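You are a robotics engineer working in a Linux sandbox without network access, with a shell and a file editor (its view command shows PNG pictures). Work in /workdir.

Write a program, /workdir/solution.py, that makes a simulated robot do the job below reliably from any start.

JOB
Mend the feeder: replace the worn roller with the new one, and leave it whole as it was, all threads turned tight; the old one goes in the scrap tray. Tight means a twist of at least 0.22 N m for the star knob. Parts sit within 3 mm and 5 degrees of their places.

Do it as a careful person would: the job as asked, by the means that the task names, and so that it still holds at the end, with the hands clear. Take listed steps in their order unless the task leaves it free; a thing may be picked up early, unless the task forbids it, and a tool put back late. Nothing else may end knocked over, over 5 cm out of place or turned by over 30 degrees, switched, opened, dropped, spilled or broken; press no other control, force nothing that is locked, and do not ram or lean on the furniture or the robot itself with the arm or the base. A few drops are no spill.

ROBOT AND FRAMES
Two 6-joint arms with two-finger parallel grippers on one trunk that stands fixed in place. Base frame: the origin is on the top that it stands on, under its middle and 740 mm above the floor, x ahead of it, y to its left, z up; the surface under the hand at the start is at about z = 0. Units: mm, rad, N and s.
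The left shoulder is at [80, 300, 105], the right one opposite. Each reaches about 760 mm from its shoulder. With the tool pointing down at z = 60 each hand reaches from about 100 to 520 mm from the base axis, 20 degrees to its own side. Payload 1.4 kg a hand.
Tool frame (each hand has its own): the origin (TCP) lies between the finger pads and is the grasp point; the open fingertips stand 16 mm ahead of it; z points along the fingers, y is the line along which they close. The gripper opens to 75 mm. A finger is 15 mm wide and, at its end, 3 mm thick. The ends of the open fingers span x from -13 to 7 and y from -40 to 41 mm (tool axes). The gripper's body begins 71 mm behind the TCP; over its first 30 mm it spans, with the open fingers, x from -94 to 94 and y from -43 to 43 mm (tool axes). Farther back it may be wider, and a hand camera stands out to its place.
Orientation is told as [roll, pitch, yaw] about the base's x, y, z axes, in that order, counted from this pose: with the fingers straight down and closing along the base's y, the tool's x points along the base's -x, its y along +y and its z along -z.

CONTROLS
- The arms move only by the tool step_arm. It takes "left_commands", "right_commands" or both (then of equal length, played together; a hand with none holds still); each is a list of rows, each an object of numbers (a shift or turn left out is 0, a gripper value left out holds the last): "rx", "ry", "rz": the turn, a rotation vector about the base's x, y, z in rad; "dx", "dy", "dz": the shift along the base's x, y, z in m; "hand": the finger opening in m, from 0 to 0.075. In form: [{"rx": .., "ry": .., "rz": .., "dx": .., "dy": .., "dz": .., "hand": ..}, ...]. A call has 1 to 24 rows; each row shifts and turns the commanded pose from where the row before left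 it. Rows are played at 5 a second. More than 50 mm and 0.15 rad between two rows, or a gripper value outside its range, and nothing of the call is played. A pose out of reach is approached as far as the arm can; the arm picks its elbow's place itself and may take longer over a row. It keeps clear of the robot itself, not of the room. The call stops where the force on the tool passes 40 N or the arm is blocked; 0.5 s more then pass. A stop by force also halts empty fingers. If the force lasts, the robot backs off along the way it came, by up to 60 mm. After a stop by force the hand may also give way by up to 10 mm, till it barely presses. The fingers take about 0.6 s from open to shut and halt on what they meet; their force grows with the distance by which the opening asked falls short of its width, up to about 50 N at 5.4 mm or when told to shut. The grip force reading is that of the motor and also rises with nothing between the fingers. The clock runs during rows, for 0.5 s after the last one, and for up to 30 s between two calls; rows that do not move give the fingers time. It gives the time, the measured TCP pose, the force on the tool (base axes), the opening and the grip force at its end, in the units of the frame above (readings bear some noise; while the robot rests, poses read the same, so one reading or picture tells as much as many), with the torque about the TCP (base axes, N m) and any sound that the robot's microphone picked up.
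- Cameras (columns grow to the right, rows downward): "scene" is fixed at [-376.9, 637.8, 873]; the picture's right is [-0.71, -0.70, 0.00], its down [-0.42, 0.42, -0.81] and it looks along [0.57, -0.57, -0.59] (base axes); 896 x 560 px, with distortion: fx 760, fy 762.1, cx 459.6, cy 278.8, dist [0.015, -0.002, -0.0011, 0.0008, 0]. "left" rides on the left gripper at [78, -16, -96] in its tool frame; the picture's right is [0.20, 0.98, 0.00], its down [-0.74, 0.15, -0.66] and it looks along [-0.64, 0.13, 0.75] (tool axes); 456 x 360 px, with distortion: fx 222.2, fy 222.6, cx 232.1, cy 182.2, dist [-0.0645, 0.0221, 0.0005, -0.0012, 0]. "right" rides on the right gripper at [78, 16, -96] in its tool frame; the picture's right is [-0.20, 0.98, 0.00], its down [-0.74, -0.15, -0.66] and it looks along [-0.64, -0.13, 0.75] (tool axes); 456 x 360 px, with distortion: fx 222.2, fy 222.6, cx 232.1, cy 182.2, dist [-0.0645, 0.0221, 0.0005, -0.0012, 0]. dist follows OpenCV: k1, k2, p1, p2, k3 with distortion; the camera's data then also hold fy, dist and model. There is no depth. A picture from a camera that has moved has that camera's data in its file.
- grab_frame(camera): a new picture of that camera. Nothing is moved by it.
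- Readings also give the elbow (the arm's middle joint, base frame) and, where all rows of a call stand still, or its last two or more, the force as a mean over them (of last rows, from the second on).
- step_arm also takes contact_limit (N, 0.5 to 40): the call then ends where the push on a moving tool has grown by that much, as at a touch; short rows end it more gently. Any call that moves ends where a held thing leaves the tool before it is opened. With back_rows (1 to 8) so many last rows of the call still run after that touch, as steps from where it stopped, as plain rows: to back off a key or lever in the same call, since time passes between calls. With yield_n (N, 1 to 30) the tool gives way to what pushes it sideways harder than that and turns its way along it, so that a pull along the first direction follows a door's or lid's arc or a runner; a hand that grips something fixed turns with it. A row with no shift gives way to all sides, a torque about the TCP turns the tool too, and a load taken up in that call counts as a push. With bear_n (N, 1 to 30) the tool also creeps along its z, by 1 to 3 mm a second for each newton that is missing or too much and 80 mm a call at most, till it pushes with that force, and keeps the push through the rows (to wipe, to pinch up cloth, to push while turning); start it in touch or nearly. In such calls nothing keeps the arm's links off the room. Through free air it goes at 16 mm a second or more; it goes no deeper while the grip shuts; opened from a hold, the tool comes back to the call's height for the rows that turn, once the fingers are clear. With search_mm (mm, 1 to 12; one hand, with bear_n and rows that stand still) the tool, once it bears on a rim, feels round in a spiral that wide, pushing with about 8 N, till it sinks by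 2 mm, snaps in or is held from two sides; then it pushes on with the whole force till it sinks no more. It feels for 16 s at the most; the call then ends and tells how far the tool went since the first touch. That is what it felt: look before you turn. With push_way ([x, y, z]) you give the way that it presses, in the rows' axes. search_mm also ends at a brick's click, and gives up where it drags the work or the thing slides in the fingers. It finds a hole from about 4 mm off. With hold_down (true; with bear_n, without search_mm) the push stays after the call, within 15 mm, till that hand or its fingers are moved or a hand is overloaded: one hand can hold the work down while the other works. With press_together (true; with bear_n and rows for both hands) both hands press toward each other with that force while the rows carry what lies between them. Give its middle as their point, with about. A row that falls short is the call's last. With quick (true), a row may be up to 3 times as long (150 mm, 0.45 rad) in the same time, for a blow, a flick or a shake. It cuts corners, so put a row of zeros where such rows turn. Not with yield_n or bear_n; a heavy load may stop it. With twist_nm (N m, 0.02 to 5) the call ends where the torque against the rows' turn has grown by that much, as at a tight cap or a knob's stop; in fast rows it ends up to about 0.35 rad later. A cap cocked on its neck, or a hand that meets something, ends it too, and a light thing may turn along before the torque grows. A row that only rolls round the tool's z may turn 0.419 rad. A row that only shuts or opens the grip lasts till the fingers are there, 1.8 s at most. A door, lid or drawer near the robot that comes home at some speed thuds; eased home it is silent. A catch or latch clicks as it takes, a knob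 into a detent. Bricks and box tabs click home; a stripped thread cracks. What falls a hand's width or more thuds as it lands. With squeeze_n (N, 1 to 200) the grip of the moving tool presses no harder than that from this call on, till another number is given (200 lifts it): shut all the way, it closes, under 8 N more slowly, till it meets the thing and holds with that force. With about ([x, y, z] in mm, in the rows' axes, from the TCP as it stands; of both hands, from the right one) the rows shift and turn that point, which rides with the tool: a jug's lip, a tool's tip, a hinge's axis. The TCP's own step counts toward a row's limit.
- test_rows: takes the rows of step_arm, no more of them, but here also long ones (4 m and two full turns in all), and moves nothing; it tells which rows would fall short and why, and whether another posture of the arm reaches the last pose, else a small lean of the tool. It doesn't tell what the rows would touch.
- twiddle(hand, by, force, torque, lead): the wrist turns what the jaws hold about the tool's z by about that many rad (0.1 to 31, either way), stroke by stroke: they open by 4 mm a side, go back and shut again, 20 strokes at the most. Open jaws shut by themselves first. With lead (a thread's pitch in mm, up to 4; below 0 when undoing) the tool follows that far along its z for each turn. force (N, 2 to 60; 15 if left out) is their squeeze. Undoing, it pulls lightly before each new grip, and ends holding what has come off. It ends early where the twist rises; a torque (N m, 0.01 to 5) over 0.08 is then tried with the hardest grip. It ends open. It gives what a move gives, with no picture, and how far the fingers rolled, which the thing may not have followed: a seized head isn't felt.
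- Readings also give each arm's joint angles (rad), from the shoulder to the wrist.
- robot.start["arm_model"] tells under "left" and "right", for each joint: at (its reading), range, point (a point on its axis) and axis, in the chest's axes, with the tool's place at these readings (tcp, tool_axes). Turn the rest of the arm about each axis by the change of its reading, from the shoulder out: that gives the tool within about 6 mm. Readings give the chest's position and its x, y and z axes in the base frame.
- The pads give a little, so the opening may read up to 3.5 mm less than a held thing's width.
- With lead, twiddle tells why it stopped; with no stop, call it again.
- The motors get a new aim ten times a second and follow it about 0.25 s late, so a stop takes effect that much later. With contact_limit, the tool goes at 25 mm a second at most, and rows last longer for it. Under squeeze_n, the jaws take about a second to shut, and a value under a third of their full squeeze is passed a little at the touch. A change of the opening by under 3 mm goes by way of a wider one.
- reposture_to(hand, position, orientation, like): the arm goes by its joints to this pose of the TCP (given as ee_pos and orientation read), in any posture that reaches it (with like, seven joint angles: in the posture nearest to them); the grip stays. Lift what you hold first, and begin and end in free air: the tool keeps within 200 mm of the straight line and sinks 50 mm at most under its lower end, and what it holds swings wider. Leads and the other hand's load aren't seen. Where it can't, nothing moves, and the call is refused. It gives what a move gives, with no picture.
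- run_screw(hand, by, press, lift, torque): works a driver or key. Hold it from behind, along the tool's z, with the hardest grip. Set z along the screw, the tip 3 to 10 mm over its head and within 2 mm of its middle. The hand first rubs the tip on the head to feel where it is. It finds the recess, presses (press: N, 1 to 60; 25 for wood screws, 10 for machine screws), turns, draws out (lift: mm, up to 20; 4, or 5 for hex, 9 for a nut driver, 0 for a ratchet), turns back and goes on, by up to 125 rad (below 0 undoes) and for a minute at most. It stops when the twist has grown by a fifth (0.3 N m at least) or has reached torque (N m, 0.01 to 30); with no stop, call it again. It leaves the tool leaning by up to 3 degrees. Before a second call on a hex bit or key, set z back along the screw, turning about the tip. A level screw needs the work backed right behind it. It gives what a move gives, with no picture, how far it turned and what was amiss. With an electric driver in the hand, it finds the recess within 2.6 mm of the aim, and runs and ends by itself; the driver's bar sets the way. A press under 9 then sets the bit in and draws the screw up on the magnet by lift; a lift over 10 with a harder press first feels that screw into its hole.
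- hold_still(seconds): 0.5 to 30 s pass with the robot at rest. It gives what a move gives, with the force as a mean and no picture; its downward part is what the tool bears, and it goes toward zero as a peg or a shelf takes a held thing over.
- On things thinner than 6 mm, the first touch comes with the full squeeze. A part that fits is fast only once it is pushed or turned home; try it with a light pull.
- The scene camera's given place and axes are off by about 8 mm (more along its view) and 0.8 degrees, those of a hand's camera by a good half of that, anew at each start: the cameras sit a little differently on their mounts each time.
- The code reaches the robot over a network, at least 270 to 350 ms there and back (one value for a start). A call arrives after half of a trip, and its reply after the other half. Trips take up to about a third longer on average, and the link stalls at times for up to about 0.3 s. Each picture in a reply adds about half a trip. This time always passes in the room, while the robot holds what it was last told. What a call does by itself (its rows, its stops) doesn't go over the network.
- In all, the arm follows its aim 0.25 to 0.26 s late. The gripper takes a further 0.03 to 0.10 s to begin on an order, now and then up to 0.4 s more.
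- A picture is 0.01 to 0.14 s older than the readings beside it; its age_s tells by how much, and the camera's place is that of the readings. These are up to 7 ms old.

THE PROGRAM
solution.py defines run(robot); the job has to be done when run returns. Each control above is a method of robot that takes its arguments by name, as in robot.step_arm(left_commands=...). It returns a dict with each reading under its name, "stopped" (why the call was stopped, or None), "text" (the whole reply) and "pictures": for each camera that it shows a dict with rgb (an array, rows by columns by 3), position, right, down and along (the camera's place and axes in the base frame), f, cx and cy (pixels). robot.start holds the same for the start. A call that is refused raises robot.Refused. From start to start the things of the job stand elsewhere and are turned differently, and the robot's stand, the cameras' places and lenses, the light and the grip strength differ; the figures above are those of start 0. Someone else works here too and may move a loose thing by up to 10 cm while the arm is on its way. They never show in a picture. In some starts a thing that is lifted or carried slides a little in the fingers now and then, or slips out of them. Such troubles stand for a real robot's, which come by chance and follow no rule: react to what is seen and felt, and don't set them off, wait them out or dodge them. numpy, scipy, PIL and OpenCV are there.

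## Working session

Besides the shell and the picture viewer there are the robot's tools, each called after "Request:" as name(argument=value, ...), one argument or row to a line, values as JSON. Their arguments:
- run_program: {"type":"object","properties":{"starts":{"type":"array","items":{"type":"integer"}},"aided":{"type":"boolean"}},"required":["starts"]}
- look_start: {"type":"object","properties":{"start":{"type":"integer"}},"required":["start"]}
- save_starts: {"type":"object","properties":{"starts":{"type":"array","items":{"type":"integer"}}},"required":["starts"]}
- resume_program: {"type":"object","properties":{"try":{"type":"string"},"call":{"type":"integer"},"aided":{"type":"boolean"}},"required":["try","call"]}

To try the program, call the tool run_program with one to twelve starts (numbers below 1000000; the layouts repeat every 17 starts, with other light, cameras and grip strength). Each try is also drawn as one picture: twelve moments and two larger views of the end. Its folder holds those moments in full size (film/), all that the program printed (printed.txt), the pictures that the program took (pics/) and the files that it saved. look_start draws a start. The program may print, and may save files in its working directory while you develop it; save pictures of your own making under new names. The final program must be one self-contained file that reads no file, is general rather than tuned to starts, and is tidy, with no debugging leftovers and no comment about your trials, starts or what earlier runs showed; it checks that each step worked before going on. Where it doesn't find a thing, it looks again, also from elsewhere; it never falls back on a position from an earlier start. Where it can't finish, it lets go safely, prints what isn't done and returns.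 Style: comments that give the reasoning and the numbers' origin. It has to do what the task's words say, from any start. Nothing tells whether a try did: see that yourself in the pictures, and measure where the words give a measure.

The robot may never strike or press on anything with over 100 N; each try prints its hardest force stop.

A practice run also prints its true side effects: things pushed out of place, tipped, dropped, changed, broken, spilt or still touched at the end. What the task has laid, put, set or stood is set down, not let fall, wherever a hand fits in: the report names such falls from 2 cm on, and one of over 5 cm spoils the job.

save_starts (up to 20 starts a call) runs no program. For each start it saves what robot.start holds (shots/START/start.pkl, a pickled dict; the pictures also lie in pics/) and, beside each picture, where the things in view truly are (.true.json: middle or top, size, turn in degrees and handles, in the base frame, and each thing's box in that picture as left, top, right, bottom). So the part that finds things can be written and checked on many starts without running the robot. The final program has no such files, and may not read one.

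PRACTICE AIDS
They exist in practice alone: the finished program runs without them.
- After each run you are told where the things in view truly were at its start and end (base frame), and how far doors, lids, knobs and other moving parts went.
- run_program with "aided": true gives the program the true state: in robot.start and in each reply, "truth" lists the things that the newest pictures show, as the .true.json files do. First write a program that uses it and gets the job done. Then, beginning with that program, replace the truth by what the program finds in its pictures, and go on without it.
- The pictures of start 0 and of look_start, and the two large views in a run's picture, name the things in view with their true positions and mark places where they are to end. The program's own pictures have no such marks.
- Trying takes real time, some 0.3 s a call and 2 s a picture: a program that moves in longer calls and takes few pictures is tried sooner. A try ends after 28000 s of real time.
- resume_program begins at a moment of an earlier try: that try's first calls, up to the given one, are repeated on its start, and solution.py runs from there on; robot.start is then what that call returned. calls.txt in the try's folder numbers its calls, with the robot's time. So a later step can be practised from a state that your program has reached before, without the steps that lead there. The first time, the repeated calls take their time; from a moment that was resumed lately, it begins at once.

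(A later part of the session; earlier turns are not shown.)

```bash
cd /workdir/dev; cat head.txt parts/10_geom.py parts/20_cam.py parts/30_model.py
```

```text
"""Mends the feeder: takes off the knobs, the bar and the worn roller's collar, scraps the worn roller, and
builds it all up again with the new one. Lengths are in mm, angles in rad, poses are 4x4 matrices.

The arms read degrees wrong, so every close picture is fitted to the feeder's known outline and corrects
them. Every step checks its result and can be begun again from the state that it finds."""
from itertools import chain, combinations, product

import numpy as np
import cv2
from scipy.spatial import ConvexHull
from scipy.spatial.distance import cdist
from scipy.spatial.transform import Rotation

# ---------------------------------------------------------------- poses (4x4, mm and rad)

UP = np.array([0.0, 0.0, 1.0])
TOOL_DOWN = np.diag([-1.0, 1.0, -1.0])      # the tool's axes at orientation [0, 0, 0]


def rot(vector):
    return cv2.Rodrigues(np.asarray(vector, float))[0]


def rotvec(matrix):
    return Rotation.from_matrix(matrix).as_rotvec()


def pose(axes=None, place=(0, 0, 0)):
    T = np.eye(4)
    if axes is not None:
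        T[:3, :3] = axes
    T[:3, 3] = place
    return T


def inv(T):
    return pose(T[:3, :3].T, -T[:3, :3].T @ T[:3, 3])


def apply(T, points):
    return np.asarray(points, float) @ T[:3, :3].T + T[:3, 3]


def shifted(T, by):
    return pose(T[:3, :3], T[:3, 3] + by)


def unit(v):
    v = np.asarray(v, float)
    return v / np.maximum(np.linalg.norm(v, axis=-1, keepdims=True), 1e-12)


def wrap(angle, period=2 * np.pi):
    return (angle + period / 2) % period - period / 2


def tool_pose(place, yaw=0.0, lean=0.0):
    """Fingers down, turned by yaw, then leaned about their closing line (over 0: tips away from the camera)."""
    return pose(rot(yaw * UP) @ rot([0, -lean, 0]) @ TOOL_DOWN, place)


def yaw_of(T):
    """A tool's or a part's turn about the vertical, told by its y axis (the line that the grip closes along),
    or by its x axis where it lies on its side."""
    return np.arctan2(T[1, 0], T[0, 0]) if on_side(T) else np.arctan2(-T[0, 1], T[1, 1])


def on_side(T):
    return abs(T[2, 1]) > 0.68


def upright(place, yaw=0.0):
    return pose(rot(yaw * UP), place)


def tilt_of(T):
    return np.arccos(np.clip(T[2, 2], -1, 1))


def gap(A, B):
    """Shift and turn, both in base axes, that lead from pose A to pose B."""
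    return B[:3, 3] - A[:3, 3], rotvec(B[:3, :3] @ A[:3, :3].T)


# ---------------------------------------------------------------- kinematics

class Chain:
    """One arm's joints as robot.start["arm_model"] tells them, moved into the base frame."""

    def __init__(self, model, chest):
        used = [i for i, axis in enumerate(model["axis"]) if np.linalg.norm(axis) > 0.5]
        self.used = used
        self.rest = np.array(model["at"])[used]
        self.range = np.array(model["range"])[used]
        self.points = np.array(model["point"])[used] + chest
        self.axes = unit(np.array(model["axis"])[used])
        u, _, vt = np.linalg.svd(np.array(model["tool_axes"]).T)
        self.tool = pose(u @ vt, np.array(model["tcp"]) + chest)

    def forward(self, q):
        """The tool's pose, and each joint's point and axis."""
        R, t = np.eye(3), np.zeros(3)
        points, axes = np.empty((6, 3)), np.empty((6, 3))
        for i in range(6):
            points[i], axes[i] = R @ self.points[i] + t, R @ self.axes[i]
            step = rot(self.axes[i] * (q[i] - self.rest[i]))
            t = t + R @ (self.points[i] - step @ self.points[i])
            R = R @ step
        return pose(R, t) @ self.tool, points, axes

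    @staticmethod
    def jacobian(T, points, axes):
        return np.vstack([np.cross(axes, T[:3, 3] - points).T, axes.T])

    def first_guess(self, T):
        q = self.rest.copy()
        offset = T[:3, 3] - self.points[0]
        heading = np.arctan2(offset[1], offset[0])
        rest = self.tool[:3, 3] - self.points[0]
        q[0] += (heading - np.arctan2(rest[1], rest[0])) * self.axes[0, 2]
        q[5] += wrap(yaw_of(T) - heading) * np.sign(self.axes[5, 2])
        return q

    def solve(self, T, near=None):
        """Joint angles for a tool pose in the elbow-up posture, ranges not minded; None if too far."""
        q = self.first_guess(T) if near is None else near
        weight = np.array([1, 1, 1, 200, 200, 200.0])
        for _ in range(25):
            now, points, axes = self.forward(q)
            miss = np.concatenate(gap(now, T)) * weight
            if np.linalg.norm(miss) < 0.05:
                return q
            J = self.jacobian(now, points, axes) * weight[:, None]
            step = np.linalg.solve(J.T @ J + 4 * np.eye(6), J.T @ miss)
            q = q + step / max(1.0, np.abs(step).max() / 0.4)
        return None

    def room(self, q):
        """The least way (rad) that any joint has left; below 0 if out of reach."""
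        return -1.0 if q is None else float(min((q - self.range[:, 0]).min(), (self.range[:, 1] - q).min()))

    def rates(self, q):
        return self.jacobian(*self.forward(q))

# ---------------------------------------------------------------- pictures

class View:
    """One picture with its lens and its place T (columns: right, down, along)."""

    def __init__(self, picture):
        self.rgb = np.ascontiguousarray(picture["rgb"])
        self.height, self.width = self.rgb.shape[:2]
        self.K = np.array([[picture["f"], 0, picture["cx"]],
                           [0, picture.get("fy", picture["f"]), picture["cy"]], [0, 0, 1.0]])
        self.dist = np.array(picture.get("dist", np.zeros(5)), float)
        u, _, vt = np.linalg.svd(np.array([picture["right"], picture["down"], picture["along"]], float).T)
        self.given = pose(u @ vt, picture["position"])
        self.T = self.given

    def pixels(self, local):
        """Pixels of points that are given in the camera's own axes."""
        depth = np.maximum(local[..., 2], 1e-3)
        x, y = np.clip(local[..., 0] / depth, -3, 3), np.clip(local[..., 1] / depth, -3, 3)
        k1, k2, p1, p2, k3 = self.dist
        r2 = x * x + y * y
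        radial = 1 + r2 * (k1 + r2 * (k2 + r2 * k3))
        u = x * radial + 2 * p1 * x * y + p2 * (r2 + 2 * x * x)
        v = y * radial + p1 * (r2 + 2 * y * y) + 2 * p2 * x * y
        return np.stack([u * self.K[0, 0] + self.K[0, 2], v * self.K[1, 1] + self.K[1, 2]], -1)

    def project(self, points):
        return self.pixels(apply(inv(self.T), points))

    def rays(self, pixels):
        """Directions through pixels, in the camera's own axes, with a depth of 1."""
        flat = cv2.undistortPoints(np.asarray(pixels, float).reshape(-1, 1, 2), self.K, self.dist)[:, 0]
        return np.column_stack([flat, np.ones(len(flat))])

    def on_level(self, pixels, z):
        """Where the rays through pixels meet the level plane at height z."""
        rays = self.rays(pixels) @ self.T[:3, :3].T
        reach = (z - self.T[2, 3]) / np.minimum(rays[:, 2], -1e-3)
        return self.T[:3, 3] + rays * reach[:, None]

    def inside(self, pixels, border=1.0):
        u, v = pixels[..., 0], pixels[..., 1]
        return (u >= border) & (v >= border) & (u <= self.width - 1 - border) & (v <= self.height - 1 - border)


def sample(image, pixels):
    """An image's values at any array of pixels, interpolated."""
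    flat = pixels.reshape(1, -1, 2).astype(np.float32)
    parts = [cv2.remap(image, flat[:, i:i + 30000], None, cv2.INTER_LINEAR, borderMode=cv2.BORDER_REPLICATE)[0]
             for i in range(0, flat.shape[1], 30000)]
    if not parts:
        return np.zeros(pixels.shape[:-1] + image.shape[2:], image.dtype)
    return np.concatenate(parts).reshape(pixels.shape[:-1] + image.shape[2:])


# Each material in log colour, counted from the bench top in the same picture, which cancels the
# light and the camera's cast: least and most brightness, log(R/G), log(B/G), and their spread.
MATERIALS = {
    "bench": (-1.1, 0.5, 0.00, 0.00, 0.030, 0.040),
    "shade": (-2.2, -0.5, 0.02, -0.04, 0.050, 0.070),
    "green": (-1.3, 0.3, -0.26, 0.11, 0.055, 0.050),
    "blue": (-1.7, 0.3, -0.55, 0.52, 0.130, 0.130),
    "red": (-1.6, 0.4, 0.68, 0.14, 0.240, 0.075),
    "black": (-2.6, -0.65, -0.14, 0.21, 0.070, 0.080),
    "alu": (-0.6, 0.9, -0.13, 0.19, 0.060, 0.070),
    "steel": (-1.0, 0.4, -0.15, 0.17, 0.060, 0.070),
    "white": (-0.4, 0.9, -0.16, 0.21, 0.040, 0.050),
    "worn": (-1.5, 0.1, 0.08, -0.34, 0.070, 0.130),
    "brass": (-1.5, 0.4, 0.13, -0.50, 0.090, 0.200),
}


def log_colour(rgb):
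    logs = np.log(cv2.GaussianBlur(rgb.astype(np.float32), (0, 0), 0.7) + 8)   # 8 tames the grain in the dark
    return np.dstack([logs.mean(2), logs[..., 0] - logs[..., 1], logs[..., 2] - logs[..., 1]])


def bench_colour(view, raw):
    """The commonest orange among the pixels that look at the bench within the arms' reach."""
    grid = np.mgrid[2:view.width:4, 2:view.height:4].reshape(2, -1).T
    spot = view.on_level(grid, 0)
    colour = raw[grid[:, 1], grid[:, 0]]
    colour = colour[(np.abs(spot[:, 0] - 270) < 250) & (np.abs(spot[:, 1]) < 600) & (colour[:, 0] > 3.8)
                    & (colour[:, 2] < -0.03) & (colour[:, 1] < 0.45)]
    warmth = colour[:, 1] - colour[:, 2]
    if len(colour) < 300 or np.percentile(warmth, 85) < 0.15:
        return None
    middle = np.median(colour[warmth > np.percentile(warmth, 85) - 0.08], 0)
    for width in (0.08, 0.05, 0.04):
        near = np.linalg.norm(colour[:, 1:] - middle[1:], axis=1) < width
        if near.any():
            middle = np.median(colour[near], 0)
    return middle


def likeness(colour, material):
    """From 0 to 1: how well colours suit a material."""
    low, high, a, b, spread_a, spread_b = MATERIALS[material]
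    off = np.maximum(np.maximum(low - colour[..., 0], colour[..., 0] - high), 0) / 0.15
    return np.exp(-0.5 * (off ** 2 + ((colour[..., 1] - a) / spread_a) ** 2 + ((colour[..., 2] - b) / spread_b) ** 2))

# ---------------------------------------------------------------- shapes

class Solid:
    """A convex body of one material; the parts are unions of these."""

    def __init__(self, points, material):
        hull = ConvexHull(points)
        self.points = np.asarray(points, float)[hull.vertices]
        self.planes = hull.equations[np.unique(np.round(hull.equations, 3), axis=0, return_index=True)[1]]
        self.middle = (self.points.min(0) + self.points.max(0)) / 2
        self.radius = np.linalg.norm(self.points - self.middle, axis=1).max()
        self.material = material

    def hit(self, origin, rays):
        """How far each unit ray goes till it enters the body; inf if it misses."""
        result = np.full(len(rays), np.inf)
        to = self.middle - origin
        near = np.flatnonzero(to @ to - (rays @ to) ** 2 < self.radius ** 2)
        if len(near):
            rate = rays[near] @ self.planes[:, :3].T
            rate[np.abs(rate) < 1e-9] = 1e-9
            t = -(self.planes[:, :3] @ origin + self.planes[:, 3]) / rate
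            enter = np.where(rate < 0, t, -np.inf).max(1)
            leave = np.where(rate > 0, t, np.inf).min(1)
            result[near] = np.where((enter <= leave) & (enter > 0), enter, np.inf)
        return result


def turned(profile, material, at=(0, 0), sides=32, phase=0.0):
    """A body of revolution about an upright axis, from its (radius, height) pairs."""
    angles = phase + np.arange(sides) * 2 * np.pi / sides
    return Solid([[at[0] + r * np.cos(a), at[1] + r * np.sin(a), z] for r, z in profile for a in angles], material)


def rod(radius, low, high, material, at=(0, 0), bevel=0.0, sides=32):
    profile = [(radius, low + bevel), (radius, high - bevel)]
    if bevel:
        profile += [(radius - bevel, low), (radius - bevel, high)]
    return turned(profile, material, at, sides)


def block(low, high, material, bevel=0.0):
    low, high = np.array(low, float), np.array(high, float)
    points = []
    for corner in np.ndindex(2, 2, 2):
        inward = bevel * (1 - 2 * np.array(corner))
        for axis in range(3):
            points.append(np.where(corner, high, low) + inward * (np.arange(3) != axis))
    return Solid(points, material)


def corners(solids):
    return np.vstack([solid.points for solid in solids])


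def skin(solids, step=9.0):
    """Points all over the solids: their corners and, on those with few corners, lines between them."""
    lines = [np.linspace(a, b, int(np.linalg.norm(b - a) / step) + 2) for solid in solids if len(solid.points) <= 8
             for a, b in combinations(solid.points, 2)]
    return np.unique(np.round(np.vstack(lines + [corners(solids)]) * 2) / 2, axis=0)


class Item:
    """A thing's solids and its pose."""

    def __init__(self, name, solids, T):
        self.name, self.solids, self.T = name, solids, T


class Kind:
    """A sort of part. It is gripped along its y, grip_height over its underside, and looks the same
    after a turn by period. rests are the tilts (rad, about its x) at which it can lie on a level."""

    def __init__(self, solids, period, rests=(0.0,), grip_height=None):
        self.solids, self.period, self.grip_height = solids, period, grip_height
        self.material, self.skin = solids[0].material, skin(solids)
        self.size = np.ptp(self.skin, axis=0)
        self.middle = np.array([0, 0, self.size[2] / 2])
        self.tilts, self.rests = rests, [self.grounded(pose(rot([tilt, 0, 0]))) for tilt in rests]

    def footing(self, T):
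        """The point under its middle that is as high as its lowest point."""
        return np.r_[apply(T, self.middle)[:2], apply(T, self.skin)[:, 2].min()]

    def grounded(self, T):
        return shifted(T, -self.footing(T))

    def lying(self, rest, step):
        """Its poses in one of its rests around the origin, turned in steps of about this size."""
        period = self.period if abs(rest[2, 2]) > 0.99 else 2 * np.pi
        for yaw in np.linspace(-period / 2, period / 2, max(int(period / step), 1), endpoint=False):
            yield upright((0, 0, 0), yaw if period > step else 0.0) @ rest


# The feeder's own frame: origin on the bench under the middle shaft, y along the bar, the label
# toward -x. All sizes (mm) are measured on the parts from close pictures.
SHAFTS, STUDS = (-60.0, 0.0, 60.0), (-115.0, 115.0)
ROLLER_SEAT, COLLAR_SEAT, BAR_SEAT, KNOB_SEAT = 22.0, 64.0, 83.0, 97.0
PLATE_TOP, SHAFT_TOP, STUD_TOP = 16.3, 95.0, 107.5
PITCH, THREAD_TOP = 1.25, 105.0      # M8; a knob takes the thread with its underside at this height
ROLLER_STOPS = (ROLLER_SEAT, SHAFT_TOP)

FRAME = [block([-49.8, -144.4, 0], [49.8, 144.4, PLATE_TOP], "green", 2.7),
         block([-47.2, -50, 16], [-32.9, 50, 16.5], "white")]
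FRAME += [turned([(6.2, 16), (6.2, 20.7)], "black", (x, y), 6) for x in (-35.9, 35.9) for y in (-134, 134)]
FRAME += [rod(9.8, 16, BAR_SEAT, "steel", (0, y)) for y in STUDS]
FRAME += [rod(4, BAR_SEAT, STUD_TOP, "steel", (0, y), 0.7, 16) for y in STUDS]
FRAME += [rod(5, 16, SHAFT_TOP, "steel", (0, y), 1.3, 16) for y in SHAFTS]

# The loose parts have their origin in the middle of their underside. A grip height leaves the finger
# tips, 6 mm below it, clear of what the part stands on. A knob on its side may lean on its hub, at 64 degrees.
HUB = [rod(13, 0.0, 0.3, "white"), rod(13, 41.9, 42.2, "white"), rod(6, -0.1, 0.3, "black"), rod(6, 42, 42.3, "black")]
HOLES = [rod(5.5 if x in SHAFTS else 4.8, -0.05, 14.05, "black", (x, 0), sides=20) for x in SHAFTS + STUDS]
LOBES = [rod(6.5, 13, 26, "black", (12.5 * np.cos(a), 12.5 * np.sin(a)), 1.5, 16) for a in np.arange(6) * np.pi / 3]
ROUND = 1e-3
ROLLER = Kind([rod(23.9, 0.1, 42.1, "blue", bevel=1.75)] + HUB, ROUND, (0, np.pi / 2), 27)
WORN = Kind([turned([(r, 21.1 + end * z) for r, z in ((21.8, 0), (23.9, 14), (23.9, 19.2), (22.2, 21))], "worn")
             for end in (1, -1)] + HUB, ROUND, (0, np.pi / 2), 27)
COLLAR = Kind([rod(12, 0, 18, "brass")], ROUND, (0, np.pi / 2), 10)
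BAR = Kind([block([-135, -16, 0], [135, 16, 14], "alu")] + HOLES, np.pi, (0,), 9)
KNOB = Kind([rod(10, 0, 13, "black"), rod(15, 13, 26, "black", bevel=1.5, sides=18)] + LOBES,
            np.pi / 3, (0, np.pi, np.radians(64), np.pi / 2), 14)
TRAY_FLOOR = 4.0
TRAY_WALL = np.array([[x * (half - short), half - inward, z] for half, z in ((61, 0), (64, 35))
                      for short, inward in ((6, 0), (3, 3)) for x in (-1, 1)])
TRAY = Kind([block([-58, -58, 0], [58, 58, TRAY_FLOOR], "red")]
            + [Solid(TRAY_WALL @ rot(k * np.pi / 2 * UP), "red") for k in range(4)], np.pi / 2)

# Where each part sits in the feeder's frame, and the whole feeder as one body to search for.
ROLLER_SEATS = [upright([0, y, ROLLER_SEAT]) for y in SHAFTS]
COLLAR_SEATS = [upright([0, y, COLLAR_SEAT]) for y in SHAFTS]
BAR_SEATS = [upright([0, 0, BAR_SEAT], np.pi / 2)]
KNOB_SEATS = [upright([0, y, KNOB_SEAT], np.pi / 2) for y in STUDS]
FEEDER = Kind(FRAME + [Solid(apply(seat, solid.points), solid.material) for kind, seats in (
    (ROLLER, ROLLER_SEATS), (COLLAR, COLLAR_SEATS), (BAR, BAR_SEATS), (KNOB, KNOB_SEATS))
    for seat in seats for solid in kind.solids[:2]], np.pi)

# The left hand's fingers as its camera sees them, measured at several openings: from the root along
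# the outer edge to the tip and back along the inner edge, y counted from the pad's face. The right
# hand is its mirror image.
FINGER_LINES = {
    -1: np.array([[7.2, -24.6, -56.9], [6.9, -6.4, -12.7], [6.3, -1.9, 15.0], [5.0, 0.7, 15.5],
                  [-8.7, 0.8, 12.3], [-59.1, -2.3, -41.6]]),
    1: np.array([[7.5, 22.4, -52.7], [7.1, 6.2, -12.4], [6.7, 1.7, 14.4], [4.3, 0.1, 16.5],
                 [-6.8, -0.4, 15.2], [-59.2, 3.0, -41.5]]),
}
# One finger and the gripper's body, a little too large, for what they hide.
FINGER = {side: [Solid(np.array([[8, -1, 17], [8, 4, 17], [-10, -1, 17], [-10, 4, 17], [8, -1, -13], [8, 8, -13],
                                 [-37, 0, -13]]) * [1, side, 1], "black"),
                 Solid(np.array([[8, -1, -13], [8, 8, -13], [-37, 0, -13], [8, 27, -57], [8, 27, -75], [8, 0, -75],
                                 [-78, 1, -57], [-78, 27, -57]]) * [1, side, 1], "black")] for side in (-1, 1)}
PALM = [block([-90, -66, -95], [14, 66, -65], "black")]


# An arm's foot plate, the post between the arms, and the corners of a ball as thick as their joints.
FOOT_PLATE = [block([-30, -102, 0], [46, 102, 1], "black")]
POST = Item("robot", [rod(45, 0, 100, "black", sides=12)], np.eye(4))
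BALL = 45 * unit(np.vstack([np.eye(3), -np.eye(3), np.array(list(np.ndindex(2, 2, 2))) - 0.5]))
RIDING = ("robot", "held")      # the names of the items that move with a hand's camera


def gripper_items(T, width):
    return [Item("robot", PALM, T)] + [Item("robot", FINGER[s], T @ pose(None, [0, s * width / 2, 0])) for s in (-1, 1)]


GRIP_POINT = np.array([0.0, 0.0, 10.0])      # in the tool frame, 6 mm short of the finger tips
FINGER_SKIN = {side: skin(FINGER[side]) for side in (-1, 1)}
# The body as the robot's data give it, up to where only the camera's stalk goes on, and the fingers'
# rail, which hangs 22 mm lower on the far side.
BODY_SKIN = np.hstack([np.mgrid[-94:16:12j, -45:45:10j, -101:-71:2j].reshape(3, -1),
                       np.mgrid[-96:-68:5j, -46:46:13j, -49:-49:1j].reshape(3, -1)]).T
```

```bash
cd /workdir/dev; cat parts/45_find.py parts/60_bench.py
```

```text
# ---------------------------------------------------------------- finding things by colour and shape

def suits(colour, material):
    """From 0 to 1; full where a colour is within one and a half spreads of the material's."""
    value = np.minimum(likeness(colour, material) / 0.3, 1).astype(np.float32)
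    return np.maximum(value, suits(colour, "shade")) if material == "bench" else value


def materials_seen(view, items, pixels):
    """For each pixel the material that it should show, and how far away. The robot has many colours."""
    depth, seen, pairs = cast(view, items, pixels.reshape(-1, 2))
    names = ["robot" if item.name in RIDING else solid.material for item, solid in pairs] + ["bench"]
    return np.array(names)[seen].reshape(pixels.shape[:-1]), depth.reshape(pixels.shape[:-1])


def widen(mask, by):
    return cv2.dilate(mask.astype(np.uint8), cv2.getStructuringElement(cv2.MORPH_ELLIPSE, (2 * by + 1,) * 2)) > 0


def accounted_for(colour, known, slack):
    """Where a known thing, give or take some cells, explains the colour."""
    result = widen(known == "robot", slack)
    for material in set(known.flat) - {"robot", "bench"}:
        result |= widen(known == material, slack) & (suits(colour, material) > 0.5)
    return result


def patches(view, kind, others, levels, expected=None):
    """Places on the levels where the picture shows a patch of the kind's colour that is about large
    enough, and that none of the known things accounts for. For each level, the likeliest come first."""
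    pixels, shape = cells(view, 2)
    coarse, coarse_shape = cells(view, 6)
    known = materials_seen(view, others, coarse.reshape(coarse_shape + (2,)))[0]
    known = known[np.ix_(*(np.minimum(np.arange(n) // 3, most - 1) for n, most in zip(shape, coarse_shape)))]
    colour = sample(view.colour, pixels).reshape(shape + (3,))
    mask = (suits(colour, kind.material) > 0.5) & ~accounted_for(colour, known, 3)
    for level in levels:
        places = view.on_level(pixels, level + kind.middle[2]).reshape(shape + (3,))
        near = mask & (np.abs(places[..., 0] - 280) < 380) & (np.abs(places[..., 1]) < 800)
        count, labels = cv2.connectedComponents(cv2.morphologyEx(near.astype(np.uint8), cv2.MORPH_OPEN, np.ones((2, 2))))
        area = (2 * np.linalg.norm(places - view.T[:3, 3], axis=2) / view.K[0, 0]) ** 2
        sums = [np.bincount(labels.ravel(), (area * value).ravel(), count)[1:] for value in (1, *places.transpose(2, 0, 1))]
        share = sums[0] / np.prod(np.sort(kind.size)[1:])
        centres = np.column_stack([sums[1] / sums[0], sums[2] / sums[0], np.full(count - 1, level)])
        odd = np.abs(np.log(share)) + (0 if expected is None else np.linalg.norm(centres - expected, axis=1) / 150)
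        yield from centres[[k for k in np.argsort(odd) if 0.06 < share[k] < 6][:5]]


class Patch:
    """The picture laid flat around a place, at a kind's mid height, to be compared with its shape."""

    def __init__(self, view, kind, others, place, span):
        self.view, self.kind, self.place = view, kind, place
        self.cell = np.clip(kind.size.max() / 28, 1.2, 4.5)
        centre = place + kind.middle
        slant = np.linalg.norm((view.T[:3, 3] - centre)[:2]) / max(view.T[2, 3] - centre[2], 1)
        half = int((np.hypot(*kind.size[:2]) / 2 + kind.size[2] * min(slant, 2) * 0.7) / self.cell) + 6
        self.free = int(span / self.cell)
        self.window = np.s_[self.free:self.free + 2 * half + 1, self.free:self.free + 2 * half + 1]
        steps = np.arange(-half - self.free, half + self.free + 1) * self.cell
        points = centre + np.dstack([*np.meshgrid(steps, steps), np.zeros((len(steps),) * 2)])
        self.pixels = view.project(points)
        known, self.depth = materials_seen(view, others, self.pixels)
        self.covered = self.depth < np.linalg.norm(points - view.T[:3, 3], axis=2) - kind.size[2] / 2
        colour = sample(view.colour, self.pixels)
        self.suits = {m: suits(colour, m) for m in {solid.material for solid in kind.solids}}
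        own = self.suits[kind.material]
        self.suits["bench"] = np.where(known == "bench", suits(colour, "bench"), 1 - own)
        # What would look the same without the thing tells nothing.
        self.telling = view.inside(self.pixels) & ~widen(known == "robot", 2) & ~(accounted_for(colour, known, 2) & (own > 0.5))

    def layers(self, T):
        """Where each material shows with the thing at T ("bench" is a rim around it), and how far away."""
        seen, depth = materials_seen(self.view, [Item("", self.kind.solids, T)], self.pixels[self.window])
        layers = {m: seen == m for m in self.suits}
        layers["bench"] = widen(seen != "bench", 5) & ~widen(seen != "bench", 1)
        return layers, depth

    def slide(self, lying):
        """Slides the shape over the picture; gives the best score and the pose there. The rim can only
        count against it, or bare bench would outdo a thing that is mostly hidden."""
        weight = self.telling & ~self.covered
        worth = {m: (value - 1) * 0.6 if m == "bench" else value - 0.45 for m, value in self.suits.items()}
        score = sum(cv2.matchTemplate(worth[m] * weight, layer.astype(np.float32), cv2.TM_CCORR)
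                    for m, layer in self.layers(shifted(lying, self.place))[0].items())
        _, top, _, at = cv2.minMaxLoc(score)
        return top, shifted(lying, self.place + np.r_[np.subtract(at, self.free) * self.cell, 0])


def judge(view, kind, T, others):
    """For a thing that should be at T: the share of it in sight, and how much of that, and of a rim
    around it, has the right colour."""
    patch = Patch(view, kind, others, kind.footing(T), 0)
    layers, depth = patch.layers(T)
    right = sum(patch.suits[m] * layer for m, layer in layers.items())
    rim = layers.pop("bench") & patch.telling
    whole = np.any(list(layers.values()), axis=0)
    inside = whole & patch.telling & (depth < patch.depth + 1)
    if not inside.any() or not rim.any():
        return 0.0, 0.0
    return inside.sum() / whole.sum(), right[inside].mean() * right[rim].mean()


def refine(view, item, others, reaches=(6, 4, 3, 2), shift=5.0, rise=1.0, turn=0.15, tilt=0.002):
    """Fits a thing at rest to the picture's edges; the keywords tell how far off it may be."""
    spread = np.diag(np.array([shift, shift, rise, tilt, tilt, turn]) ** 2)
    pivot = apply(item.T, corners(item.solids)).mean(0)
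    return align(view, [item], others + [item], pivot, spread, reaches, step=2.0)


def guesses(view, kind, others, place, least):
    """For each way of lying, the pose near a place that suits the picture best, if it suits it at all."""
    size = kind.size.max()
    patch = Patch(view, kind, others, place, 0.6 * size)
    for rest in kind.rests:
        # With this step of turn the ends are 6 mm off at the most.
        _, T = max(map(patch.slide, kind.lying(rest, np.clip(24 / size, 0.12, 0.3))), key=lambda found: found[0])
        sight, match = judge(view, kind, T, others)
        if sight > 0.15 and match > least:
            yield T


def strip_chart(view, others):
    """For cells of 2 px: how far (px) they lie inside the picture's unexplained bright metal, and how far
    the eye gets there before it meets a known thing."""
    pixels, shape = cells(view, 2)
    known, depth = materials_seen(view, others + view.robot, pixels.reshape(shape + (2,)))
    colour = sample(view.colour, pixels).reshape(shape + (3,))
    bright = ((suits(colour, "alu") > 0.5) & ~accounted_for(colour, known, 1)).astype(np.uint8)
    inside, outside = (cv2.distanceTransform(mask, cv2.DIST_L2, 3) for mask in (bright, 1 - bright))
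    return np.dstack([2 * (inside - outside), np.where(widen(known == "robot", 2), 0, np.minimum(depth, 2000))]).astype(np.float32)


def tumbled_bar(views, others, last):
    """The pose, near its last one, of a bar that lies flat or on its edge at any incline, and for each picture
    how many of 18 stations along it speak for that, less those against. Its upright faces mirror the bench, so
    only the top face counts. Guesses (x, y, yaw, each end's height, on edge) are bred till its long edges fit."""
    charts, random = [strip_chart(view, others) for view in views], np.random.default_rng(0)
    swarm = np.r_[last[:2, 3], yaw_of(last), 0, 0, 0.5] + random.uniform(-1, 1, (30000, 6)) * [130, 130, 1.6, 14, 14, 0.5]
    swarm[:, 3:5] **= 2      # up to 200 mm, but mostly low
    for slack in np.geomspace(20, 1, 16):
        x, y, yaw, one_end, other_end, on_edge = swarm.T
        width, thickness = np.where(on_edge[:, None] > 0.5, BAR.size[[2, 1]], BAR.size[[1, 2]]).T[..., None]
        incline = np.arcsin((other_end - one_end) / BAR.size[0])
        axes = Rotation.from_euler("ZY", np.column_stack([yaw, -incline])).as_matrix()
        top = np.column_stack([x, y, (one_end + other_end) / 2]) + axes[:, :, 2] * thickness
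        across = (width / 2 + [-2, -2, 3, 3]) * [-1, 1, -1, 1]      # just inside and outside both edges
        points = (top[:, None, None] + np.linspace(-131, 131, 18)[:, None, None] * axes[:, None, None, :, 0]
                  + across[:, None, :, None] * axes[:, None, None, :, 1])
        votes = []
        for view, chart in zip(views, charts):
            pixels, distance = view.project(points), np.linalg.norm(points - view.T[:3, 3], axis=3)
            inward, depth = np.moveaxis(sample(chart, (pixels - 0.5) / 2), 3, 0)
            miss = np.maximum(inward * distance / view.K[0, 0] * [-1, -1, 1, 1], 0).sum(2)
            in_sight = (view.inside(pixels) & (depth > distance - 8)).all(2)
            votes.append(((np.exp(-miss / slack) - 0.35) / 0.65 * in_sight).sum(1))
        order = np.argsort(-sum(votes))
        swarm = np.repeat(swarm[order[:150]], 20, axis=0)
        steps = random.normal(size=(3000, 7)) * random.random((3000, 1)) * slack * [1, 1, 0.006, 1.5, 1.5, 0.02, 3]
        swarm += steps[:, :6]
        swarm[:, :2] += steps[:, 6:] * np.column_stack([np.cos(swarm[:, 2]), np.sin(swarm[:, 2])])      # lengthwise
        swarm[:, 3:5] = np.clip(swarm[:, 3:5], 0, 200)
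    best = order[0]
    T = pose(axes[best], top[best]) @ pose(rot([np.pi / 2 * (on_edge[best] > 0.5), 0, 0]), -UP * thickness[best] / 2)
    level = max(one_end[best], other_end[best]) < 7 and not on_side(T)      # nothing under it is that thin
    return upright([x[best], y[best], 0], yaw[best]) if level else T @ pose(None, -BAR.middle), np.array(votes)[:, best]


def feeder_in(view, levels):
    """The feeder's pose in a picture, or None. A camera that looks at a flat angle, and is tilted by a
    degree, puts the bench 25 mm too high or low and the feeder 80 mm off. So the feeder's height is left
    free, and its size tells the distance. Half of it may be hidden; a false match has a tenth of the edges."""
    best = (100, None)
    for place in patches(view, FEEDER, view.robot, levels):
        for T in guesses(view, FEEDER, view.robot, place, 0.1):
            item = Item("", FEEDER.solids, T)
            fit = refine(view, item, view.robot, (10, 8, 6, 4, 3, 2, 2), shift=40, rise=15, tilt=0.01)
            if fit.share > 0.3 and fit.count > best[0]:
                best = fit.count, item.T
            if fit.share > 0.55 and fit.count > 150:
                return item.T
    return best[1]


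# ---------------------------------------------------------------- what stands where

class Part(Item):
    """A thing of the job. Its state is "seated" (on its shaft or studs), "loose" (at rest at T), "held" or
    "lost". stops are the heights of its underside at which it can stay on its shaft or studs; at the
    last one it meets them."""

    def __init__(self, name, kind, seat=None, stops=(0.0,)):
        super().__init__(name, kind.solids, seat)
        self.kind, self.seat, self.stops, self.entry = kind, seat, stops, stops[-1]
        self.state = "lost" if seat is None else "seated"
        self.fallen = False      # from a slip till a hand has set it down again

    def middle(self):
        return apply(self.T, self.kind.middle)

    def standing(self):
        return tilt_of(self.T) < 0.3

    def home(self):
        return self.state == "seated" and abs(self.T[2, 3] - self.seat[2, 3]) < 2.5

    def deep_on_shaft(self):
        return (self.kind in (ROLLER, WORN) and self.T[2, 3] < self.entry - 10
                and np.linalg.norm((self.T - self.seat)[:2, 3]) < 6)

    def perches(self):
        """The poses in which it may have dropped back onto its shaft or studs."""
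        turns = np.array([0, 1, -1]) * KNOB.period / 3 if self.kind is KNOB else [0.0]
        return [upright(np.r_[self.seat[:2, 3], z], yaw_of(self.seat) + turn) for z in self.stops for turn in turns]


class Bench:
    """The known things, and maps of the bench top: where it has been seen bare, and how high things are."""

    CELL, CORNER = 3.0, np.array([-150.0, -810.0])
    GRID = np.dstack([*np.meshgrid(np.arange(300) * CELL - 150, np.arange(540) * CELL - 810), np.zeros((540, 300))])

    def __init__(self, feet):
        self.pillars = np.array(feet + [np.zeros(3)])      # the arms' feet and the post between them, 45 mm in radius
        self.from_robot = np.linalg.norm(self.GRID[:, :, None] - self.pillars, axis=3).min(2)
        self.frame, self.bar, self.rollers, self.collars, self.knobs, self.parts = None, None, [], [], [], []
        self.bare, self.once_bare = np.zeros((2,) + self.GRID.shape[:2], bool)
        self.met = []      # tool poses on the way to which the hand met something

    def set_feeder(self, T):
        """Takes the feeder to stand at T, whole."""
        self.frame = Item("feeder", FRAME, T)
        self.rollers = [Part("roller", ROLLER, T @ seat, ROLLER_STOPS) for seat in ROLLER_SEATS]
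        self.collars = [Part("collar", COLLAR, T @ seat, (COLLAR_SEAT, SHAFT_TOP)) for seat in COLLAR_SEATS]
        self.bar = Part("bar", BAR, T @ BAR_SEATS[0], (BAR_SEAT, SHAFT_TOP, STUD_TOP))
        self.knobs = [Part(f"{side} knob", KNOB, T @ seat, (THREAD_TOP, STUD_TOP))
                      for side, seat in zip(("right", "left"), KNOB_SEATS)]
        self.parts = self.rollers + self.collars + [self.bar] + self.knobs

    def things(self, but=None):
        present = [part for part in self.parts if part.state in ("seated", "loose") and part is not but]
        return present + ([self.frame] if self.frame else [])

    def landmarks(self):
        """What the cameras take their bearings from: the feeder's parts whose outline is exact."""
        return [self.frame] + [p for p in self.parts if p.home() and p.kind in (ROLLER, BAR)]

    def at(self, chart, points):
        index = np.rint((points[..., :2] - self.CORNER) / self.CELL).astype(int)
        return chart[np.clip(index[..., 1], 0, chart.shape[0] - 1), np.clip(index[..., 0], 0, chart.shape[1] - 1)]

    def note(self, view, close):
        """Marks the bench as bare where a picture shows it so. A close picture also takes the mark
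        back where it shows something, 12 mm wide or more, that no known thing accounts for."""
        pixels = view.project(self.GRID)
        shown = view.inside(pixels) & ((self.GRID - view.T[:3, 3]) @ view.T[:3, 2] > 50)
        plain = np.zeros(shown.shape, np.float32)
        plain[shown] = suits(sample(view.colour, pixels[shown]), "bench")
        coarse, shape = cells(view, 6)
        covered = widen((cast(view, self.things() + view.robot, coarse)[1] >= 0).reshape(shape), 1)
        shown[shown] = sample(covered.astype(np.float32), (pixels[shown] + 0.5) / 6 - 0.5) < 0.3
        self.bare |= shown & (cv2.medianBlur(plain, 5) > 0.4)
        self.once_bare |= self.bare
        if close:
            strange = shown & (plain < 0.03) & (np.linalg.norm(self.GRID - view.T[:3, 3], axis=2) < 300)
            self.bare &= cv2.morphologyEx(strange.astype(np.uint8), cv2.MORPH_OPEN, np.ones((4, 4))) == 0

    def behind(self):
        """The far side of the feeder, where the leaflet stands."""
        return apply(inv(self.frame.T), self.GRID)[..., 0] > 50

    def tops(self, but=None):
        """For each cell, the height of the known things."""
        top = np.zeros(self.bare.shape, np.float32)
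        shapes = [apply(item.T, solid.points) for item in self.things(but) for solid in item.solids]
        for points in sorted(shapes, key=lambda points: points[:, 2].max()):
            outline_cells = cv2.convexHull(np.rint((points[:, :2] - self.CORNER) / self.CELL).astype(np.int32))
            cv2.fillConvexPoly(top, outline_cells, float(points[:, 2].max()))
        return top

    def bears(self, tops, kind, T):
        """Whether a thing could rest at T: on what is under it, and with its core sunk into nothing."""
        points, middle = apply(T, kind.skin), apply(T, kind.middle)
        under = self.at(tops, middle + 0.6 * (points - middle))
        return abs(under.max() - points[:, 2].min()) < 3.5

    def heights(self, but=None, margin=3.0):
        """For each cell, the height to stay above."""
        top = self.tops(but)
        if self.frame:
            # Whatever hides the bench on the far side is taken to rise as steeply as a leaflet on its stand.
            unknown = self.behind() & ~self.once_bare & (top == 0)
            top = np.maximum(top, 2 * self.CELL * cv2.distanceTransform(unknown.astype(np.uint8), cv2.DIST_L2, 3) - 30)
        size = 2 * int(round(margin / self.CELL)) + 1
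        return np.where(self.from_robot < 55, 500, cv2.dilate(top, cv2.getStructuringElement(cv2.MORPH_ELLIPSE, (size, size))))

    def clearance(self, heights, points):
        return (points[:, 2] - self.at(heights, points)).min()

    def nearest_pillar(self, points):
        return min(self.pillars, key=lambda pillar: np.linalg.norm((points - pillar)[:, :2], axis=1).min())

    def elbow_room(self, part):
        """For each cell, how far it is to the nearest place that is not free for the part."""
        free = self.bare & (self.heights(part, 0) == 0)
        return self.CELL * cv2.distanceTransform(free.astype(np.uint8), cv2.DIST_L2, 5)

    def fits(self, room, kind, places, yaw, gap=28.0):
        """Whether a part may stand at the places, with a gap around it for the open fingers."""
        half = (kind.size[0] - kind.size[1]) / 2
        spine = np.linspace(-half, half, 13)[:, None] * [np.cos(yaw), np.sin(yaw), 0]
        return self.at(room, places[..., None, :] + spine).min(-1) >= kind.size[1] / 2 + gap

    def mishaps(self, tool):
        """How often the hand has met something on its way to about this pose."""
        return sum(np.linalg.norm((tool - met)[:2, 3]) < 25 and abs(wrap(yaw_of(tool) - yaw_of(met))) < 0.5 for met in self.met)

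    def spots(self, part, arms):
        """Free places (place, yaw) for a part within easy reach of the arms, the nearest first."""
        room, places = self.elbow_room(part), self.GRID[::5, ::5][~self.behind()[::5, ::5]]
        far, near = np.max([arm.distance(places) for arm in arms], axis=0), self.at(self.from_robot, places)
        keep = (near > 170) & (far < 430)
        for met in self.met:
            keep &= np.linalg.norm((places - met[:3, 3])[:, :2], axis=1) > 45
        cost = (np.linalg.norm((places - part.middle())[:, :2], axis=1)
                + 1.5 * (np.maximum(far - 330, 0) + np.maximum(240 - near, 0)))
        places, cost = places[keep], cost[keep]
        found = []
        for turn in np.radians([0, 30, -30, 60, -60, 90]) if part.kind is BAR else [0.0]:
            yaw = yaw_of(part.T) + turn
            fitting = np.flatnonzero(self.fits(room, part.kind, places, yaw))
            found += [(cost[k] + 100 * abs(turn), places[k], yaw) for k in fitting]
        chosen = []
        for _, place, yaw in sorted(found, key=lambda entry: entry[0]):
            if all(np.linalg.norm(place - other) > 40 or yaw != turned_to for other, turned_to in chosen):
                chosen.append((place, yaw))
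                if len(chosen) == 12:
                    break
        return chosen

    def ways_out(self, part):
        """Places to which a part on the bench can slide in a straight line, those with the most room first."""
        heights, points = self.heights(part, 0), apply(part.T, part.kind.skin)
        room = self.CELL * cv2.distanceTransform((self.once_bare & (heights == 0)).astype(np.uint8), cv2.DIST_L2, 5)
        worth = np.minimum(self.from_robot, 240) + np.minimum(room, 80)
        ways = [rot(angle * UP) @ [length, 0, 0] for angle in np.arange(0, 6.28, np.pi / 8) for length in (50, 100)]
        places = [part.T[:3, 3] + way for way in ways
                  if not any(self.at(heights, points + share * way).any() for share in (0.2, 0.4, 0.6, 0.8, 1.0, 1.1))]
        return sorted((place for place in places if self.at(worth, place) > self.at(worth, part.T[:3, 3]) + 20),
                      key=lambda place: -self.at(worth, place))

    def route(self, arm, goal, width):
        """Steps that lead straight up, around the arm's foot and to a place above the goal, no higher
        than it takes to clear everything by 12 mm. A loose roller may stand anywhere, unseen."""
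        start, heights = arm.true(), np.maximum(self.heights(margin=12), ROLLER.size[2])
        body = arm.skin(max(arm.width(), width or 0))
        pivot = arm.in_hand[:3, 3] if arm.held else None
        if arm.held:
            body = np.vstack([body, apply(arm.in_hand, arm.held.kind.skin)])
        ends, tilts = [], []
        for share, T in enumerate((start, goal)):
            heading = arm.heading(T[:3, 3])
            ends.append([heading, arm.distance(T[:3, 3]), T[2, 3], wrap(yaw_of(T) - heading), share])
            tilts.append(rot(-yaw_of(T) * UP) @ T[:3, :3])
        legs, tilt = np.repeat(ends, 2, axis=0), rotvec(tilts[1] @ tilts[0].T)
        if np.abs(legs[2] - legs[1])[[0, 3]].sum() > 0.5:
            legs[1:3, 1] = np.maximum(legs[1:3, 1], TURNING_ROOM)
        stations, path = [legs[0]], []
        for a, b in zip(legs, legs[1:]):
            change = b - a
            way = np.hypot(change[0] * max(a[1], b[1]), change[1])
            count = max(way / 28, (abs(change[0] + change[3]) + change[4] * np.linalg.norm(tilt)) / 0.135, change[4])
            stations += list(np.linspace(a, b, int(np.ceil(count)) + 1)[1:])
        for heading, distance, z, roll, share in stations:
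            T = pose(rot((heading + roll) * UP) @ rot(share * tilt) @ tilts[0], arm.around(heading, distance, z))
            for _ in range(8):
                lean = arm.least_lean(arm.as_read(T), pivot=pivot)[0]
                if lean == np.inf:
                    return None
                points = apply(arm.leaned(T, lean, pivot), body)
                lack = 12 - self.clearance(heights, points)
                if lack < 2:
                    break
                # What is too high to get over is the robot itself, and that is passed at more of a distance.
                T = shifted(T, lack * UP if lack < 150 else 12 * unit((T[:3, 3] - self.nearest_pillar(points)) * [1, 1, 0]))
            if lack >= 150:
                return None
            path.append(T)
        levels = np.array([T[2, 3] for T in path])
        path = [arm.as_read(shifted(T, (levels[max(k - 1, 0):k + 2].max() - T[2, 3]) * UP)) for k, T in enumerate(path)]
        # The tool trails its command, so it waits a row at the top before it goes sideways.
        return arm.line(arm.read(), path[0], 20) + [(T, width) for T in path]
```

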